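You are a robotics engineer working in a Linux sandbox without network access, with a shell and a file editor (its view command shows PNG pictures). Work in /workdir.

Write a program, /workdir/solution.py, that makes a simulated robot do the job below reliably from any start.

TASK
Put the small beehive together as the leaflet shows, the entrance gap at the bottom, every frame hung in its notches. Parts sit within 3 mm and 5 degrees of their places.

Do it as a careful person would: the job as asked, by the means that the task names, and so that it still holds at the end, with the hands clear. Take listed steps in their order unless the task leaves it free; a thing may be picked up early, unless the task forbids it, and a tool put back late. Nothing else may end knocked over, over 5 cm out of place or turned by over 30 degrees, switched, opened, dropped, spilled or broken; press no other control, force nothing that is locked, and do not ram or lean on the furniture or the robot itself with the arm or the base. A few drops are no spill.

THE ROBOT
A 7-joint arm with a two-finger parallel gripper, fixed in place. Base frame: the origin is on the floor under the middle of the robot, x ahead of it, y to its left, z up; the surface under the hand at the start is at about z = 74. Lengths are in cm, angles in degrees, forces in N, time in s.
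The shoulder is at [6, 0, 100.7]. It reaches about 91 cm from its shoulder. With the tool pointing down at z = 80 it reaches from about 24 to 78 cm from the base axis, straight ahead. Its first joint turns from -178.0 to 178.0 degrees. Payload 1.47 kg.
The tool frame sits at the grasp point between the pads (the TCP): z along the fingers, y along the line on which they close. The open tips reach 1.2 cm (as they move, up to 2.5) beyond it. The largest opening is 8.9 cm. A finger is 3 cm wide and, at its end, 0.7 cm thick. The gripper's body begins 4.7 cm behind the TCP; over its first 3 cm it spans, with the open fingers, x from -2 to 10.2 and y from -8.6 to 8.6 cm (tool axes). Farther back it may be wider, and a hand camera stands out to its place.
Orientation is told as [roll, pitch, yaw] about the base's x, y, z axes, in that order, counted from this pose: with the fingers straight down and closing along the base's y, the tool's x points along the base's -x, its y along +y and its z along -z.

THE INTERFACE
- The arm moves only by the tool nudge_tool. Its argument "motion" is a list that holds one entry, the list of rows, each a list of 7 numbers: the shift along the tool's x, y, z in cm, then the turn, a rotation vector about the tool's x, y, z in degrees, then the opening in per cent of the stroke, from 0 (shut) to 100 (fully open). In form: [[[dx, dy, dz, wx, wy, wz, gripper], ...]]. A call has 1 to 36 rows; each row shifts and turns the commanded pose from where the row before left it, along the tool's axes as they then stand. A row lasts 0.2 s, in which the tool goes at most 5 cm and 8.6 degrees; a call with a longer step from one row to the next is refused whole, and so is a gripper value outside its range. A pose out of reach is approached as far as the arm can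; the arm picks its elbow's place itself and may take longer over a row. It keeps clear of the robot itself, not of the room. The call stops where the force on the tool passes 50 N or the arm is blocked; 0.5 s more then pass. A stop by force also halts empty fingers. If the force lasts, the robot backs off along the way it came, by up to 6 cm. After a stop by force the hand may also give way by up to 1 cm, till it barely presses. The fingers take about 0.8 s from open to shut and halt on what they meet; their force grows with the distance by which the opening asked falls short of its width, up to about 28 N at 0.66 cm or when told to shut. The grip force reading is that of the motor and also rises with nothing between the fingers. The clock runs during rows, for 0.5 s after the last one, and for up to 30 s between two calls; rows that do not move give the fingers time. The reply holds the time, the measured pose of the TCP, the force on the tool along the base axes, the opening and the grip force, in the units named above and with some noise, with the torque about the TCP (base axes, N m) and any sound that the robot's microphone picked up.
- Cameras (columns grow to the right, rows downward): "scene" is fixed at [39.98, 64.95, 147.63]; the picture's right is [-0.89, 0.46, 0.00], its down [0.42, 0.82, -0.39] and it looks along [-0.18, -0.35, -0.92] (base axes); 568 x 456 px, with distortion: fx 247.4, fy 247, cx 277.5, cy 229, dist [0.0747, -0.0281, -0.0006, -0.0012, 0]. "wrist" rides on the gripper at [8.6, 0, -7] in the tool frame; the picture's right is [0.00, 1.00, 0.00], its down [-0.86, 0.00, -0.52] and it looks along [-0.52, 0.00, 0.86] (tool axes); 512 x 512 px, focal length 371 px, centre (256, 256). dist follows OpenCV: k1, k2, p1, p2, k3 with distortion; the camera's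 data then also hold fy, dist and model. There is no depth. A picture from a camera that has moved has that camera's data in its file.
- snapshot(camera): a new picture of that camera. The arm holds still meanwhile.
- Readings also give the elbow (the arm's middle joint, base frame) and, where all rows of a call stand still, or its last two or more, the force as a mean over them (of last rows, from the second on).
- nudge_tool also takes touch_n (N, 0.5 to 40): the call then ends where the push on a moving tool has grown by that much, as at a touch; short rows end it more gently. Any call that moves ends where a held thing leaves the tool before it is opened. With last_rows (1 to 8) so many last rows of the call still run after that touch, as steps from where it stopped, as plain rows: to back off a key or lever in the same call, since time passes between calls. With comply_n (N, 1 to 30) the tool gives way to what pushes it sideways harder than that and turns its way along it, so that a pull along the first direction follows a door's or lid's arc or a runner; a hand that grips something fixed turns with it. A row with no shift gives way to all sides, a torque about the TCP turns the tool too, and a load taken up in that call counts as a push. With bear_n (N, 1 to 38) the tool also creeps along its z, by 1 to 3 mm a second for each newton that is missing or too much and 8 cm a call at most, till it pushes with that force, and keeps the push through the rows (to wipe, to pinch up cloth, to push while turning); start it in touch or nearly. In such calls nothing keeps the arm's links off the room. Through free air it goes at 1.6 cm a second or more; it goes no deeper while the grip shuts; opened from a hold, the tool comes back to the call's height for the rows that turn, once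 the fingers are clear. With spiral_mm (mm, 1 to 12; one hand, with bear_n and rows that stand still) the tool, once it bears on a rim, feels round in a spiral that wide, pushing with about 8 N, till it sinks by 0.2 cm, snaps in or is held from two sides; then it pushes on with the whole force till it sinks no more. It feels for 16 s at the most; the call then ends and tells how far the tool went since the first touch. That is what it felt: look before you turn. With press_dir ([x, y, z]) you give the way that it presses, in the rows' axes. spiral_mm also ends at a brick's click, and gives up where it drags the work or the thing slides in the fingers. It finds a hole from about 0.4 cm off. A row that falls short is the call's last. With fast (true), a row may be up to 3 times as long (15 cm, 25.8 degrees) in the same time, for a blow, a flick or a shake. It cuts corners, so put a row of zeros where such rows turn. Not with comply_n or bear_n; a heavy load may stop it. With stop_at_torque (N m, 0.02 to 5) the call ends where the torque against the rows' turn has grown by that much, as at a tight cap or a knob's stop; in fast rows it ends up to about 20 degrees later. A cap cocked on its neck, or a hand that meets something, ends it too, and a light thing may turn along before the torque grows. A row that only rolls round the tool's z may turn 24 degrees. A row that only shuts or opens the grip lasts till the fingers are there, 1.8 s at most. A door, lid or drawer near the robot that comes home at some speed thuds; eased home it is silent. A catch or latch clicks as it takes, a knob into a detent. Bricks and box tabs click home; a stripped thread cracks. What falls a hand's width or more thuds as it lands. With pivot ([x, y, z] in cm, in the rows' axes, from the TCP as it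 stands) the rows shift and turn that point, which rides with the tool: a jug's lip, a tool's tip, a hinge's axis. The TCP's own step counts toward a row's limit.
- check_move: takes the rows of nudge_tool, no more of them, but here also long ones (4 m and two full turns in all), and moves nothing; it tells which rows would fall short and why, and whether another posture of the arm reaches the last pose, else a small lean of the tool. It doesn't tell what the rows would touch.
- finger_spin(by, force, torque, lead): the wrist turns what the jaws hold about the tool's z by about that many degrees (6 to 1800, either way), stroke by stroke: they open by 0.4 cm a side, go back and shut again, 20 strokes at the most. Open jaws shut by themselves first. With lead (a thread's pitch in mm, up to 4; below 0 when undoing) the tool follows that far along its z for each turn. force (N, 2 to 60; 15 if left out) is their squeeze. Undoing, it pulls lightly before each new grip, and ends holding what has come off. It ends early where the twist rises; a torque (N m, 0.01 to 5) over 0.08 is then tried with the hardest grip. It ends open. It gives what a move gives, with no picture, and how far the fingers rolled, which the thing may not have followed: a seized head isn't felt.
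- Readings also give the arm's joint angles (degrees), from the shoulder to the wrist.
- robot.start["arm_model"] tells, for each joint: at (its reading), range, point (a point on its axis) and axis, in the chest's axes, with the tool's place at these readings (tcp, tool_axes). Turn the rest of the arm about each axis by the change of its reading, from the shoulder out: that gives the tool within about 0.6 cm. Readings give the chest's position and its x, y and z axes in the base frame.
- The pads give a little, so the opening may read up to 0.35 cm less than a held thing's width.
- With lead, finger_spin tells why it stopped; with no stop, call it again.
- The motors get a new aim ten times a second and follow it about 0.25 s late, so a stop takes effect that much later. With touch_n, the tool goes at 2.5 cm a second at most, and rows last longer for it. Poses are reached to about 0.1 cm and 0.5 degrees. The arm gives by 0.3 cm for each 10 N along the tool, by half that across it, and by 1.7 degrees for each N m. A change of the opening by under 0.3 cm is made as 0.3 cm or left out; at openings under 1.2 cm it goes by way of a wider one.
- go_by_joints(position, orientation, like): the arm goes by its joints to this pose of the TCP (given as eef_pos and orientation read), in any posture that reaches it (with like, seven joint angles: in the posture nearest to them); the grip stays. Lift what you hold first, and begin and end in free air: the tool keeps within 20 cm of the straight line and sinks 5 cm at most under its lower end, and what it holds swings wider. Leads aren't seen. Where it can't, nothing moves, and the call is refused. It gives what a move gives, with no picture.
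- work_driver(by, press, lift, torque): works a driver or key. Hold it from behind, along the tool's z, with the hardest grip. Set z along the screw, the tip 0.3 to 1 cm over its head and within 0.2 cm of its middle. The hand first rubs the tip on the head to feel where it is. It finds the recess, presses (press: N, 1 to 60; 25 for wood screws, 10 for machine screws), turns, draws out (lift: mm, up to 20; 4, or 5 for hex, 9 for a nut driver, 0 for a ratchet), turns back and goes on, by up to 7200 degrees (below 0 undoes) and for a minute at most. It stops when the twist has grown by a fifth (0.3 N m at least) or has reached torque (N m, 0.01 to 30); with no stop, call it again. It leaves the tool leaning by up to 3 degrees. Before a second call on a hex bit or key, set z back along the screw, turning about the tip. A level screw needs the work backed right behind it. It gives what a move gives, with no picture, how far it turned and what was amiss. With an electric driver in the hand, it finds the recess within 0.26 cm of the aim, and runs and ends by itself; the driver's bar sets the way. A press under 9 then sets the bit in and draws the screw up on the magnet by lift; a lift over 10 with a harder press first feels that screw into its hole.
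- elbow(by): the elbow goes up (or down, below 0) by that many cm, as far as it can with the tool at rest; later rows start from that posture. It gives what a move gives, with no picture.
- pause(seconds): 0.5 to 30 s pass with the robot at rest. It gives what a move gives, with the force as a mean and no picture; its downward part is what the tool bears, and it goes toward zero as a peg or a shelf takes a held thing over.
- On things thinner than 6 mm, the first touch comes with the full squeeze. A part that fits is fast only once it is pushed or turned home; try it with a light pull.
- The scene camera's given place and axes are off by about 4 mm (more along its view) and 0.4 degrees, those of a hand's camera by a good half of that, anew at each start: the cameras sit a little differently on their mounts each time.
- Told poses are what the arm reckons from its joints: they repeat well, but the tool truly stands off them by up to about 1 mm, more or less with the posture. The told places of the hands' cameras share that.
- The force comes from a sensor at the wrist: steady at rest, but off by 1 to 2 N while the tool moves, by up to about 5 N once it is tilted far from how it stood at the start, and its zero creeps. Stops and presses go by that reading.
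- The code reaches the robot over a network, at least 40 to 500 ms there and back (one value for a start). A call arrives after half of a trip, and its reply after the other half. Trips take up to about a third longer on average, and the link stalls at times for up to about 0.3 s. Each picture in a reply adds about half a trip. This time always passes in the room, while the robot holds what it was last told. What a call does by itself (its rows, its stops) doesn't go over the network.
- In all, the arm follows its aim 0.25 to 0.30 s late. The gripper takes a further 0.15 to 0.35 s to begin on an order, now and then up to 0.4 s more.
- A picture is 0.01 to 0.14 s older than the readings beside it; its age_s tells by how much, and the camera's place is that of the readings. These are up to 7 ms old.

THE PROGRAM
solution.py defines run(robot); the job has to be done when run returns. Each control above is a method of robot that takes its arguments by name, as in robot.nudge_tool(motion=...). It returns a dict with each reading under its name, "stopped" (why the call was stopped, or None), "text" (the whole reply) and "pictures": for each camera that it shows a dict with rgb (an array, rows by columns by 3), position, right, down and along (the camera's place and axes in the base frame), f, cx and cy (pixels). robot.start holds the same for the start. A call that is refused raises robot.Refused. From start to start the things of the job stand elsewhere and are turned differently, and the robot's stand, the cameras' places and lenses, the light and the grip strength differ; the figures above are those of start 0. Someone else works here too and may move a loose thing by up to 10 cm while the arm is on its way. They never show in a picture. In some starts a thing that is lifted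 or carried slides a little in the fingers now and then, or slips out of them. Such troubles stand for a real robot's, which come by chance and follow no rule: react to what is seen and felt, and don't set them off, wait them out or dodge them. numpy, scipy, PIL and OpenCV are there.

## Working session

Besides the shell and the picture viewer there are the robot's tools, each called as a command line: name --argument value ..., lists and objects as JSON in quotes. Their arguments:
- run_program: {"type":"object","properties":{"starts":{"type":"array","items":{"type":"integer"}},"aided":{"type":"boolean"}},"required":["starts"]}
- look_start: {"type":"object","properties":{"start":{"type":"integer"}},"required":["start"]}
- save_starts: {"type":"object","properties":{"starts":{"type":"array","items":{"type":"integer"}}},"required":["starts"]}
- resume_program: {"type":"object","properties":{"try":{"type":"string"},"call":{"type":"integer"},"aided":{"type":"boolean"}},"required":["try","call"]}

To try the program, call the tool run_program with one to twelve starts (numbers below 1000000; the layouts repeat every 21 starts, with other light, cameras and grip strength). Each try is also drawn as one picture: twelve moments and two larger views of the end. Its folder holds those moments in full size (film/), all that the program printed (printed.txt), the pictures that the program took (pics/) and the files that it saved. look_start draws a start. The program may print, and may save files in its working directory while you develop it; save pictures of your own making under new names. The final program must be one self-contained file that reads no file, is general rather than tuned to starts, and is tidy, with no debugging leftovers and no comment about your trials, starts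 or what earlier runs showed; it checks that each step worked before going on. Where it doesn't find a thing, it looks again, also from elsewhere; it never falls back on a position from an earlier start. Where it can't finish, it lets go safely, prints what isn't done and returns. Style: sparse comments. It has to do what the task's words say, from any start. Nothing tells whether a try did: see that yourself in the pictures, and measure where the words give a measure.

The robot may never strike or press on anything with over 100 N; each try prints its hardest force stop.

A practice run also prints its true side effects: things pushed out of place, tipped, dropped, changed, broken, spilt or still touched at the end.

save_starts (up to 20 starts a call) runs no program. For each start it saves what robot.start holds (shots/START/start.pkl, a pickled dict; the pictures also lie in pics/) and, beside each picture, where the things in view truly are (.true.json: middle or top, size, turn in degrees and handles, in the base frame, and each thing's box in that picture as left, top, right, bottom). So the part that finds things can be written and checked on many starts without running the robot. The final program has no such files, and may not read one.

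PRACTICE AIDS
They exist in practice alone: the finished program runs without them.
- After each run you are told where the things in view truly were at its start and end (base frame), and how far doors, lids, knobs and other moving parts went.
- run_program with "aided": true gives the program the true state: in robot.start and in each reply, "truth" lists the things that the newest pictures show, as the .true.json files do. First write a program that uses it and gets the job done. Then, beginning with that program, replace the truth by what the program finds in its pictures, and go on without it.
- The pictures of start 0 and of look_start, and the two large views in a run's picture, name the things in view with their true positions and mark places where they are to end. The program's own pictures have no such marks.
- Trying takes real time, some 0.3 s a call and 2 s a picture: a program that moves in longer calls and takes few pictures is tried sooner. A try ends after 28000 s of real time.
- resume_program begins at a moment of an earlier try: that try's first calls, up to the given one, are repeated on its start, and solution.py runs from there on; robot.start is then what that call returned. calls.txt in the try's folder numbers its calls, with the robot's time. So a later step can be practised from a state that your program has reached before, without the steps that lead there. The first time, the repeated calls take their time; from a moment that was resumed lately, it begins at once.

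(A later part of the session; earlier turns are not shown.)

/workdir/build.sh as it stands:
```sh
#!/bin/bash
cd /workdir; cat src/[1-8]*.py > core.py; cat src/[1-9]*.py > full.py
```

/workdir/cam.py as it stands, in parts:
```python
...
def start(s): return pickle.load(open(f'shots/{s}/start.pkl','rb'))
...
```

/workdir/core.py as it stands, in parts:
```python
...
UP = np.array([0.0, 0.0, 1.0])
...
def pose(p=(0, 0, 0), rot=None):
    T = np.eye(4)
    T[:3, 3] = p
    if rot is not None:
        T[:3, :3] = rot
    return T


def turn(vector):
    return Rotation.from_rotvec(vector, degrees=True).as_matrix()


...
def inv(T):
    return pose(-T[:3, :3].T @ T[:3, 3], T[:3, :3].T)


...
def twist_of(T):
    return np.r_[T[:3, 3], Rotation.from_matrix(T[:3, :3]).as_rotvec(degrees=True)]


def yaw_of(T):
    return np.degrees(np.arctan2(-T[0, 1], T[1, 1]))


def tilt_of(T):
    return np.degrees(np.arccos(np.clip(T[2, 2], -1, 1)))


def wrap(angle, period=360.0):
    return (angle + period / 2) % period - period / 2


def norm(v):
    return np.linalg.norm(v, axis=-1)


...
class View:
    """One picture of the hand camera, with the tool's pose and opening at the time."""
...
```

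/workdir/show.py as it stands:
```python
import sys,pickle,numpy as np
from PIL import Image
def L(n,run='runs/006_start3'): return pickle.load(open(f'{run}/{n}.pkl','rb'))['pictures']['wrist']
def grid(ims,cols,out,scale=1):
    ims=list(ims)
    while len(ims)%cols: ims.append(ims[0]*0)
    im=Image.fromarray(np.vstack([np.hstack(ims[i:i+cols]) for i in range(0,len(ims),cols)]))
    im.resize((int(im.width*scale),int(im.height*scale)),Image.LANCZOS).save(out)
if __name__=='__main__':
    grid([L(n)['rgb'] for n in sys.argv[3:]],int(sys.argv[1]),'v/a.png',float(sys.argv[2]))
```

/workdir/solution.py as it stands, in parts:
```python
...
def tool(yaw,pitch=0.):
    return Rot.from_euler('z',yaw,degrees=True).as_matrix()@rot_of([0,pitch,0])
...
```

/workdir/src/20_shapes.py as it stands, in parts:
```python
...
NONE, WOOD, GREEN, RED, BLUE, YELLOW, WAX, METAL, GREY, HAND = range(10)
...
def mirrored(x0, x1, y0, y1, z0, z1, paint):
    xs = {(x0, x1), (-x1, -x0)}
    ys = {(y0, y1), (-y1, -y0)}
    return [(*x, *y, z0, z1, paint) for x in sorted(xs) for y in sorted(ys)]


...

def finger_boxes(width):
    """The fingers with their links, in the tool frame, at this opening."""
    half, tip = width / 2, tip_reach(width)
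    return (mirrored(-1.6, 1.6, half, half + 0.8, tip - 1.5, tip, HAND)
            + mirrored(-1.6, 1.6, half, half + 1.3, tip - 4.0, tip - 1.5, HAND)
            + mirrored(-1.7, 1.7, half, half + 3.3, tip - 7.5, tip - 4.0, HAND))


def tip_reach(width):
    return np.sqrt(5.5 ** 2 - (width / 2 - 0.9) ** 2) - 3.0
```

```bash
cd /workdir
python3 - <<'E'
import re
s=open('/workdir/src/20_shapes.py').read()
a=s.index('def finger_boxes'); b=s.index('def tip_reach')
s=s[:a]+'''def finger_boxes(width):
    """The fingers with their links, in the tool frame, at this opening."""
    half, tip = width / 2, tip_reach(width)
    steps = ((1.65, 0.7, 0, 1.6), (1.65, 1.3, 1.6, 3.5), (1.9, 2.1, 3.5, 4.6), (1.9, 3.4, 4.6, 7.3))
    return [box for x, thick, near, far in steps
            for box in mirrored(-x, x, half, half + thick, tip - far, tip - near, HAND)]


'''+s[b:]
open('/workdir/src/20_shapes.py','w').write(s)
E
cat > src/50_arm.py <<'E'

# ---------------------------------------------------------------- the arm

DOWN = np.diag([-1.0, 1.0, -1.0])
SHOULDER = np.array([6.0, 0.0, 100.7])
UPPER_ARM, FOREARM, WRIST_OFFSET, HAND_LENGTH = 29.77, 35.12, 7.6, 24.7
STROKE = 8.89


def azimuth(p):
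    return np.degrees(np.arctan2(p[1] - SHOULDER[1], p[0] - SHOULDER[0]))


def radius(p):
    return norm(p[:2] - SHOULDER[:2])


def polar(angle, distance, z):
    return np.r_[SHOULDER[:2], z] + turn(UP * angle)[:, 0] * distance


def tool_pose(p, spin, lean=(0.0, 0.0)):
    """The tool at p; spin is its yaw counted from the azimuth of p, lean is (outward, leftward)."""
    return pose(p, turn(UP * azimuth(p)) @ turn([lean[1], -lean[0], 0]) @ turn(UP * spin) @ DOWN)


def spin_and_lean(T):
    rot = turn(-UP * azimuth(T[:3, 3])) @ T[:3, :3] @ DOWN
    axis = np.cross(UP, rot[:, 2])
    vector = axis / max(norm(axis), 1e-9) * tilt_of(rot)
    return yaw_of(turn(-vector) @ rot) % 360, np.array([-vector[1], vector[0]])


def wrist_centre(T):
    axis = T[:3, 2]
    flange = T[:3, 3] - HAND_LENGTH * axis - SHOULDER
    across = flange - axis * (flange @ axis)
    return flange - WRIST_OFFSET * across / norm(across)


def reachable(T, margin=0.8):
    return 24 < norm(wrist_centre(T)) < UPPER_ARM + FOREARM - margin


def plain_posture(T):
    """Roughly the joint angles for this pose with the elbow straight up."""
    w = wrist_centre(T)
    d = min(norm(w), UPPER_ARM + FOREARM)
    at_shoulder = np.degrees(np.arccos(np.clip((UPPER_ARM ** 2 + d * d - FOREARM ** 2) / (2 * UPPER_ARM * d), -1, 1)))
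    at_elbow = np.degrees(np.arccos(np.clip((UPPER_ARM ** 2 + FOREARM ** 2 - d * d) / (2 * UPPER_ARM * FOREARM), -1, 1)))
    second = np.degrees(np.arctan2(norm(w[:2]), w[2])) - at_shoulder - 10.2
    fourth = 202.9 - at_elbow
    spin, lean = spin_and_lean(T)
    return [float(a) for a in (azimuth(T[:3, 3]), second, 0, fourth, 0, 180 - second - fourth - lean[0], 180 - spin)]


def split(start, end, step, angle):
    """Poses on the straight way from start to end, at most so far apart."""
    shift, vector = end[:3, 3] - start[:3, 3], twist_of(inv(start) @ end)[3:]
    count = int(max(norm(shift) / step, norm(vector) / angle)) + 1
    return [pose(start[:3, 3] + shift * t, start[:3, :3] @ turn(vector * t)) for t in np.arange(1, count + 1) / count]


def lifted(T, by):
    return pose(UP * by) @ T


class Arm:
    """Keeps the commanded pose (aim) beside the measured one (tool)."""

    def __init__(self, robot):
        self.robot = robot
        self.read(robot.start)
        self.aim, self.opening = self.tool, STROKE

    def read(self, reply):
        self.tool = pose(reply['eef_pos'], Rotation.from_euler('xyz', reply['orientation'], True).as_matrix() @ DOWN)
        self.width, self.joints = reply['width'], reply['joint angles']
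        self.force, self.torque = np.array(reply['ft_force']), np.array(reply['torque'])
        self.stopped = reply['stopped']

    def follow(self, poses, **options):
        """Goes through the poses, one a row; False if it stopped on the way."""
        for first in range(0, len(poses), 36):
            path = [self.aim] + poses[first:first + 36]
            rows = [[*map(float, twist_of(inv(a) @ b)), 100 * self.opening / STROKE] for a, b in zip(path, path[1:])]
            self.read(self.robot.nudge_tool(motion=[rows], **options))
            self.aim = path[-1]
            if self.stopped or norm(self.aim[:3, 3] - self.tool[:3, 3]) > 0.8:
                self.aim = self.tool
                return False
        return True

    def move(self, T, step=4.0, angle=7.0, **options):
        return self.follow(split(self.aim, T, step, angle), **options)

    def swing(self, T, step=4.5, angle=8.0):
        """Goes to T round the shoulder, the wrist turning the way that its joint allows."""
        ends = []
        for E in (self.aim, T):
            spin, lean = spin_and_lean(E)
            ends.append(np.r_[azimuth(E[:3, 3]), radius(E[:3, 3]), E[2, 3], spin, lean])
        ends[0][3] = 180 - self.joints[6] + wrap(ends[0][3] - 180 + self.joints[6])
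        way = [tool_pose(polar(*q[:3]), q[3], q[4:]) for q in np.linspace(*ends, 200)]
        cost = np.cumsum([0] + [max(norm(t[:3]) / step, norm(t[3:]) / angle)
                                for t in (twist_of(inv(a) @ b) for a, b in zip(way, way[1:]))])
        count = int(cost[-1]) + 1
        stops = np.interp(np.arange(1, count + 1) / count * cost[-1], cost, np.linspace(0, 1, 200))
        return self.follow([tool_pose(polar(*q[:3]), q[3], q[4:]) for q in ends[0] + stops[:, None] * (ends[1] - ends[0])])

    def straighten(self):
        """Brings a drifted elbow back up, with the tool at its place."""
        if abs(self.joints[2]) > 20:
            angles = Rotation.from_matrix(self.aim[:3, :3] @ DOWN).as_euler('xyz', True)
            try:
                self.read(self.robot.go_by_joints(position=self.aim[:3, 3].tolist(), orientation=angles.tolist(),
                                                  like=plain_posture(self.aim)))
            except self.robot.Refused:
                pass

    def fingers(self, opening):
        self.opening = opening
        self.follow([self.aim])

    def view(self):
        self.read(self.robot.pause(seconds=0.5))
        return View(self.robot.snapshot(camera='wrist')['pictures']['wrist'], self.tool, self.width)

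E
mkdir -p dev; cat > dev/rec.py <<'E'

import pickle as _pk, time as _tm
_log = open('log.txt', 'w')
def LOG(*a): print(*a, file=_log, flush=True)
class _Rec:
    def __init__(s, r): s._r = r; s.start = r.start; s.Refused = r.Refused; s.n = 0; s.last = r.start; s.calls = 0
    def __getattr__(s, name):
        def f(**k):
            s.calls += 1
            try: rep = getattr(s._r, name)(**k)
            except s.Refused as e:
                LOG('   #%d REFUSED' % s.calls, name, e); raise
            if name == 'snapshot':
                d = dict(rep); d['arm'] = {a: b for a, b in s.last.items() if a not in ('pictures', 'truth')}
                _pk.dump(d, open('V%03d.pkl' % s.n, 'wb')); LOG('   #%d view V%03d' % (s.calls, s.n)); s.n += 1
            elif 'eef_pos' in rep:
                s.last = rep
                extra = [l for l in rep['text'].split('\n') if l.split(':')[0] not in ('time','eef_pos','orientation','ft_force','torque','width','grasp_force','joint angles','elbow','chest position','chest axes',"joints allow a turn about the tool's z of")]
                if name != 'pause' or extra: LOG('   #%d' % s.calls, name[:5], len(k['motion'][0]) if 'motion' in k else '', rep['time'], rep['eef_pos'], rep['orientation'], 'F', rep['ft_force'], rep['torque'], 'w', rep['width'], rep['grasp_force'], 'j', [round(j) for j in rep['joint angles']], extra or '')
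            return rep
        return f
_run = run
def run(robot):
    t = _tm.process_time()
    try: _run(_Rec(robot))
    finally: LOG('cpu', round(_tm.process_time() - t))
E
cat > mkdev.sh <<'E'
#!/bin/bash
cd /workdir; ./build.sh; cat core.py "$@" dev/rec.py > solution.py
E
chmod +x mkdev.sh
cat > dev/survey.py <<'E'
def run(robot):
    a=Arm(robot)
    a.move(lifted(a.aim,112-a.aim[2,3]))
    for i,az in enumerate(np.arange(-68,103,17)):
        r,l=((60,42),(42,28))[i%2]
        a.swing(tool_pose(polar(az,r,113),180,(l,0))); a.straighten(); a.view()
E
./mkdev.sh dev/survey.py
```

```text
(no output)
```

run_program --starts '[0,13]'

```text
start 0: the program ran to its end; ended at 54 s after 38 calls; force stops 0; side effects: none; picture: runs/009_start0/film.png
truly, at the start (base frame, cm): hive floor middle [51.4, 34.1, 76.0], turned -41.0 degrees; entrance block middle [43.6, 18.7, 75.4], turned -8.0 degrees; brood box middle [42.3, 56.6, 79.6], turned -38.0 degrees; deep frame middle [25.1, 48.7, 79.2], turned -48.0 degrees; deep frame middle [27.4, 46.2, 79.2], turned -48.0 degrees; deep frame middle [29.7, 43.7, 79.2], turned -48.0 degrees; deep frame middle [31.9, 41.1, 79.2], turned -48.0 degrees; deep frame middle [34.2, 38.6, 79.2], turned -48.0 degrees; queen excluder middle [10.4, 59.9, 74.5], turned 49.0 degrees; honey box middle [73.0, 23.5, 78.2], turned -48.0 degrees; shallow frame middle [55.9, 15.4, 77.4], turned -46.0 degrees; shallow frame middle [58.2, 12.9, 77.4], turned -46.0 degrees; shallow frame middle [60.6, 10.5, 77.4], turned -46.0 degrees; shallow frame middle [62.9, 8.0, 77.4], turned -46.0 degrees; shallow frame middle [65.2, 5.5, 77.4], turned -46.0 degrees; crown board middle [76.7, -7.6, 74.5], turned 134.0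 degrees
truly, at the end (base frame, cm): hive floor middle [51.4, 34.1, 76.0], turned -41.0 degrees; entrance block middle [43.6, 18.7, 75.4], turned -8.0 degrees; brood box middle [42.3, 56.6, 79.6], turned -38.0 degrees; deep frame middle [25.1, 48.7, 79.2], turned -48.0 degrees; deep frame middle [27.4, 46.2, 79.2], turned -48.0 degrees; deep frame middle [29.7, 43.7, 79.2], turned -48.0 degrees; deep frame middle [31.9, 41.1, 79.2], turned -48.0 degrees; deep frame middle [34.2, 38.6, 79.2], turned -48.0 degrees; queen excluder middle [10.4, 59.9, 74.5], turned 49.0 degrees; honey box middle [73.0, 23.5, 78.2], turned -48.0 degrees; shallow frame middle [55.9, 15.4, 77.4], turned -46.0 degrees; shallow frame middle [58.2, 12.9, 77.4], turned -46.0 degrees; shallow frame middle [60.6, 10.5, 77.4], turned -46.0 degrees; shallow frame middle [62.9, 8.0, 77.4], turned -46.0 degrees; shallow frame middle [65.2, 5.5, 77.4], turned -46.0 degrees; crown board middle [76.7, -7.6, 74.5], turned 134.0 degrees

start 13: the program ran to its end; ended at 50 s after 38 calls; force stops 0; side effects: none; picture: runs/009_start13/film.png
truly, at the start (base frame, cm): hive floor middle [55.5, 23.0, 76.0], turned -45.0 degrees; entrance block middle [42.9, 11.1, 75.4], turned -13.0 degrees; brood box middle [45.9, 42.8, 79.6], turned 135.0 degrees; deep frame middle [25.2, 33.1, 79.2], turned -42.0 degrees; deep frame middle [27.7, 30.8, 79.2], turned -42.0 degrees; deep frame middle [30.2, 28.5, 79.2], turned -42.0 degrees; deep frame middle [32.8, 26.2, 79.2], turned -42.0 degrees; deep frame middle [35.3, 23.9, 79.2], turned -42.0 degrees; queen excluder middle [17.9, 51.0, 74.5], turned 156.0 degrees; honey box middle [78.7, 15.2, 78.2], turned -45.0 degrees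; shallow frame middle [58.9, 6.8, 77.4], turned -38.0 degrees; shallow frame middle [61.5, 4.7, 77.4], turned -38.0 degrees; shallow frame middle [64.2, 2.6, 77.4], turned -38.0 degrees; shallow frame middle [66.9, 0.5, 77.4], turned -38.0 degrees; shallow frame middle [69.5, -1.6, 77.4], turned -38.0 degrees; crown board middle [80.4, -16.5, 74.5], turned -37.0 degrees
truly, at the end (base frame, cm): hive floor middle [55.5, 23.0, 76.0], turned -45.0 degrees; entrance block middle [42.9, 11.1, 75.4], turned -13.0 degrees; brood box middle [45.9, 42.8, 79.6], turned 135.0 degrees; deep frame middle [25.2, 33.1, 79.2], turned -42.0 degrees; deep frame middle [27.7, 30.8, 79.2], turned -42.0 degrees; deep frame middle [30.2, 28.5, 79.2], turned -42.0 degrees; deep frame middle [32.8, 26.2, 79.2], turned -42.0 degrees; deep frame middle [35.3, 23.9, 79.2], turned -42.0 degrees; queen excluder middle [17.9, 51.0, 74.5], turned 156.0 degrees; honey box middle [78.7, 15.2, 78.2], turned -45.0 degrees; shallow frame middle [58.9, 6.8, 77.4], turned -38.0 degrees; shallow frame middle [61.5, 4.7, 77.4], turned -38.0 degrees; shallow frame middle [64.2, 2.6, 77.4], turned -38.0 degrees; shallow frame middle [66.9, 0.5, 77.4], turned -38.0 degrees; shallow frame middle [69.5, -1.6, 77.4], turned -38.0 degrees; crown board middle [80.4, -16.5, 74.5], turned -37.0 degrees
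```

```bash
cd /workdir; grep -v view runs/009_start13/log.txt | cut -c1-200 | head -8; python3 -c "
from show import *
grid([L('V%03d'%i,'runs/009_start13')['rgb'] for i in range(2,10)]+[L('V%03d'%i,'runs/009_start0')['rgb'] for i in range(4,8)],4,'v/a.png',.85)"
```

```text
   #1 nudge 2 1.0 [27.4, 33.63, 111.97] [0.1, -0.1, 0.0] F [-0.1, -0.3, -0.2] [0.04, -0.03, 0.0] w 8.88 0.0 j [57, -15, 0, 107, 0, 87, -123] 
   #2 nudge 31 8.0 [28.37, -55.62, 112.99] [-0.1, 41.8, 111.7] F [-0.2, -0.1, 0.0] [0.0, -0.01, 0.02] w 8.88 0.0 j [-18, -7, -49, 114, -11, 29, 8] 
   #3 go_by  9.8 [28.5, -55.62, 112.98] [0.0, 41.9, 112.3] F [-0.2, 0.2, 0.0] [-0.03, -0.01, 0.02] w 8.88 0.1 j [-64, -4, -3, 114, 0, 29, 0] 
   #4 pause  10.8 [28.48, -55.63, 113.0] [0.0, 41.9, 112.3] F [-0.1, 0.1, 0.1] [-0.01, 0.0, 0.01] w 8.88 0.2 j [-64, -4, -4, 114, 0, 29, 0] ['mean force: [-0.1, 0.12, 0.1]']
   #6 nudge 6 12.8 [32.45, -32.57, 112.98] [0.3, 28.2, 129.0] F [-0.6, -0.2, 0.2] [0.03, -0.06, 0.05] w 8.88 0.1 j [-56, -33, 4, 131, 3, 54, -2] 
   #7 pause  13.8 [32.41, -32.6, 113.01] [0.2, 28.1, 128.9] F [-0.5, -0.2, 0.1] [0.03, -0.06, 0.04] w 8.88 0.0 j [-56, -33, 4, 130, 3, 54, -2] ['mean force: [-0.45, 0.01, 0.04]']
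   #9 nudge 6 15.8 [55.74, -33.62, 113.09] [0.2, 42.1, 146.0] F [-0.5, 0.2, 0.2] [-0.02, -0.05, 0.01] w 8.88 0.1 j [-46, -4, 12, 114, 1, 29, -1] 
   #10 pause  16.8 [55.75, -33.52, 112.97] [0.2, 42.1, 146.0] F [-0.4, 0.3, -0.2] [-0.04, -0.05, 0.01] w 8.88 0.2 j [-46, -5, 12, 114, 2, 28, -1] ['mean force: [-0.25, 0.13, -0.15]']
```

View /workdir/v/a.png

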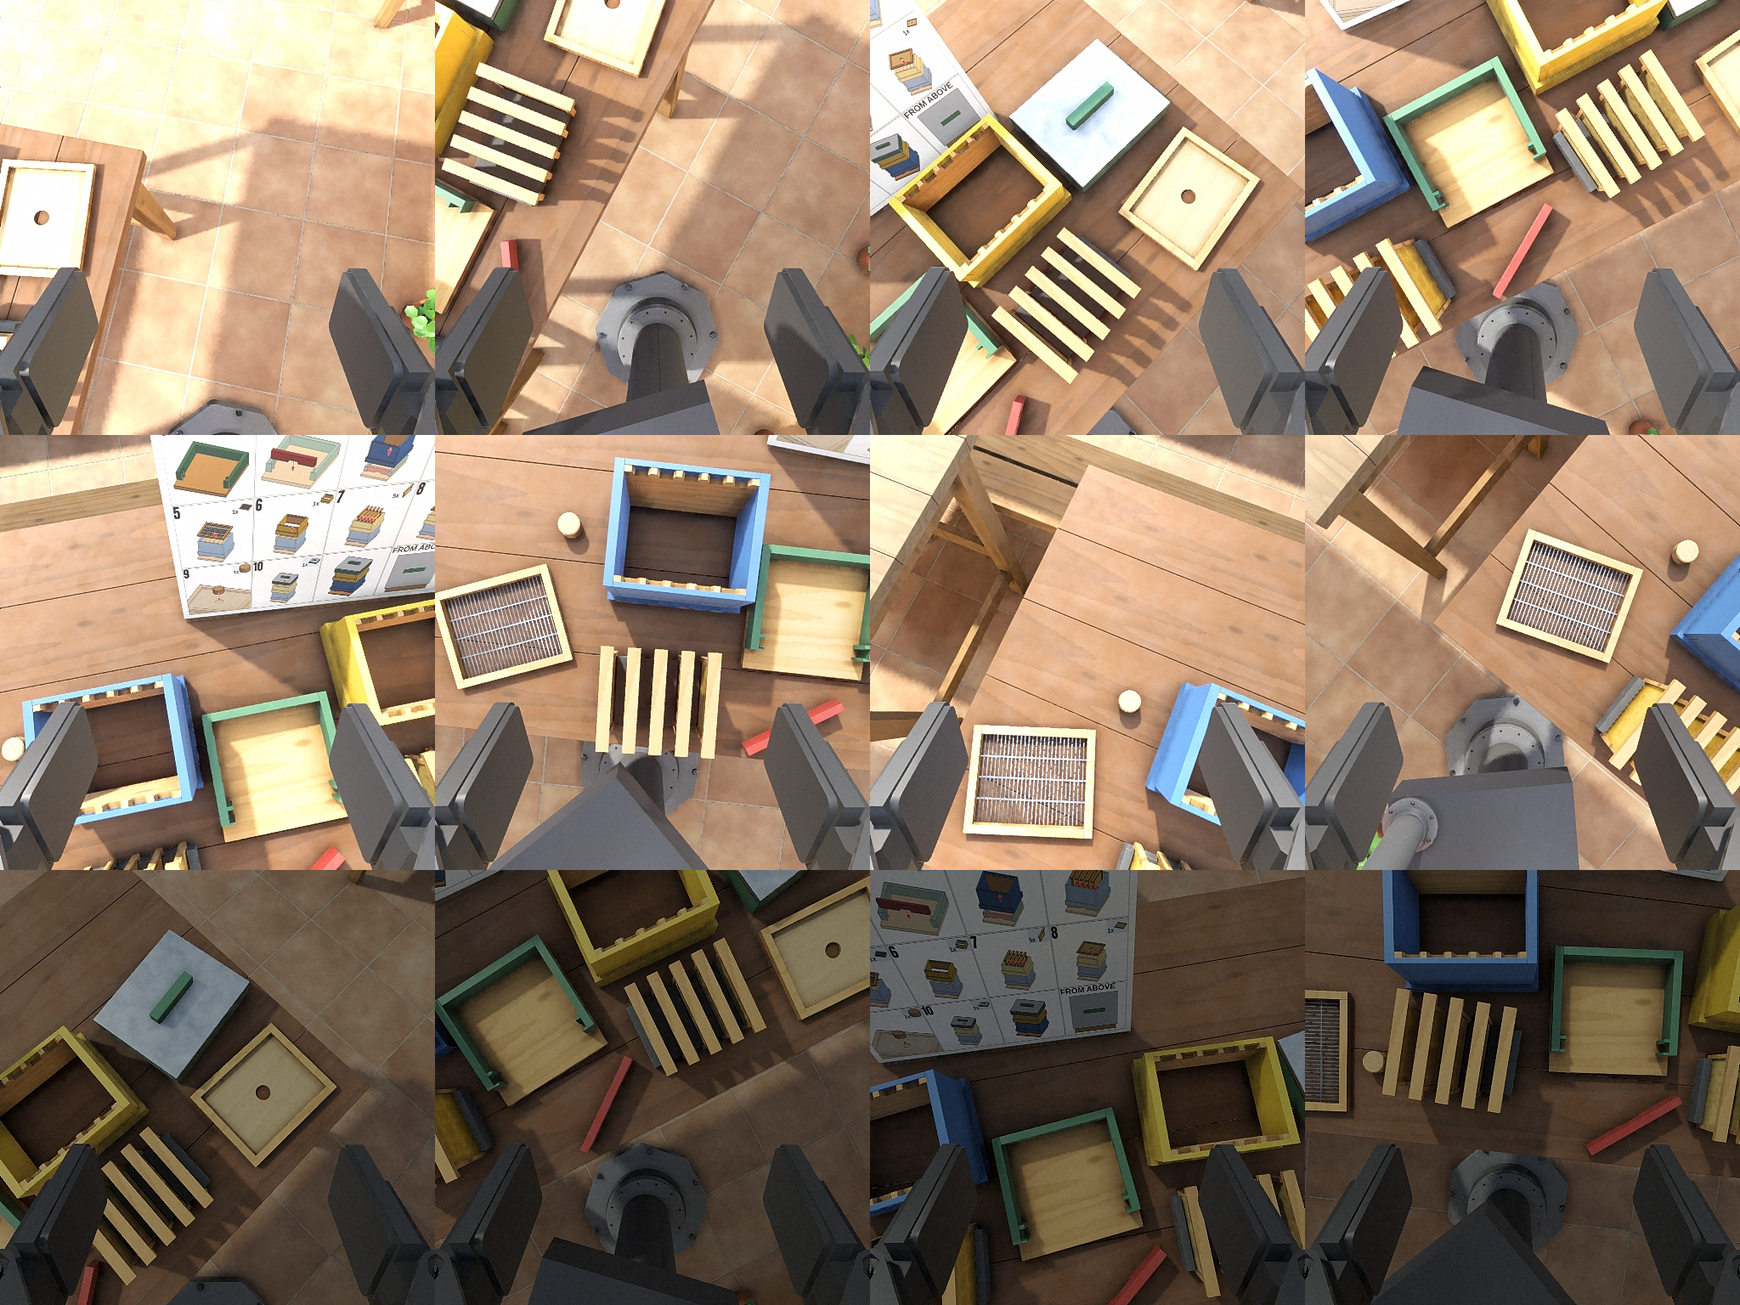

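```bash
cd /workdir && cat > dev/survey.py <<'E'
def run(robot):
    a=Arm(robot)
    a.move(lifted(a.aim,112-a.aim[2,3]))
    for i,az in enumerate(np.arange(-66,103,14)):
        r,l=((61,40),(48,30))[i%2]
        a.swing(tool_pose(polar(az,r,120),180,(l,0))); a.straighten(); a.view()
E
./mkdev.sh dev/survey.py; df -h . | tail -1
```

```text
/dev/vda        252G  1.6G   80G   2% /
```

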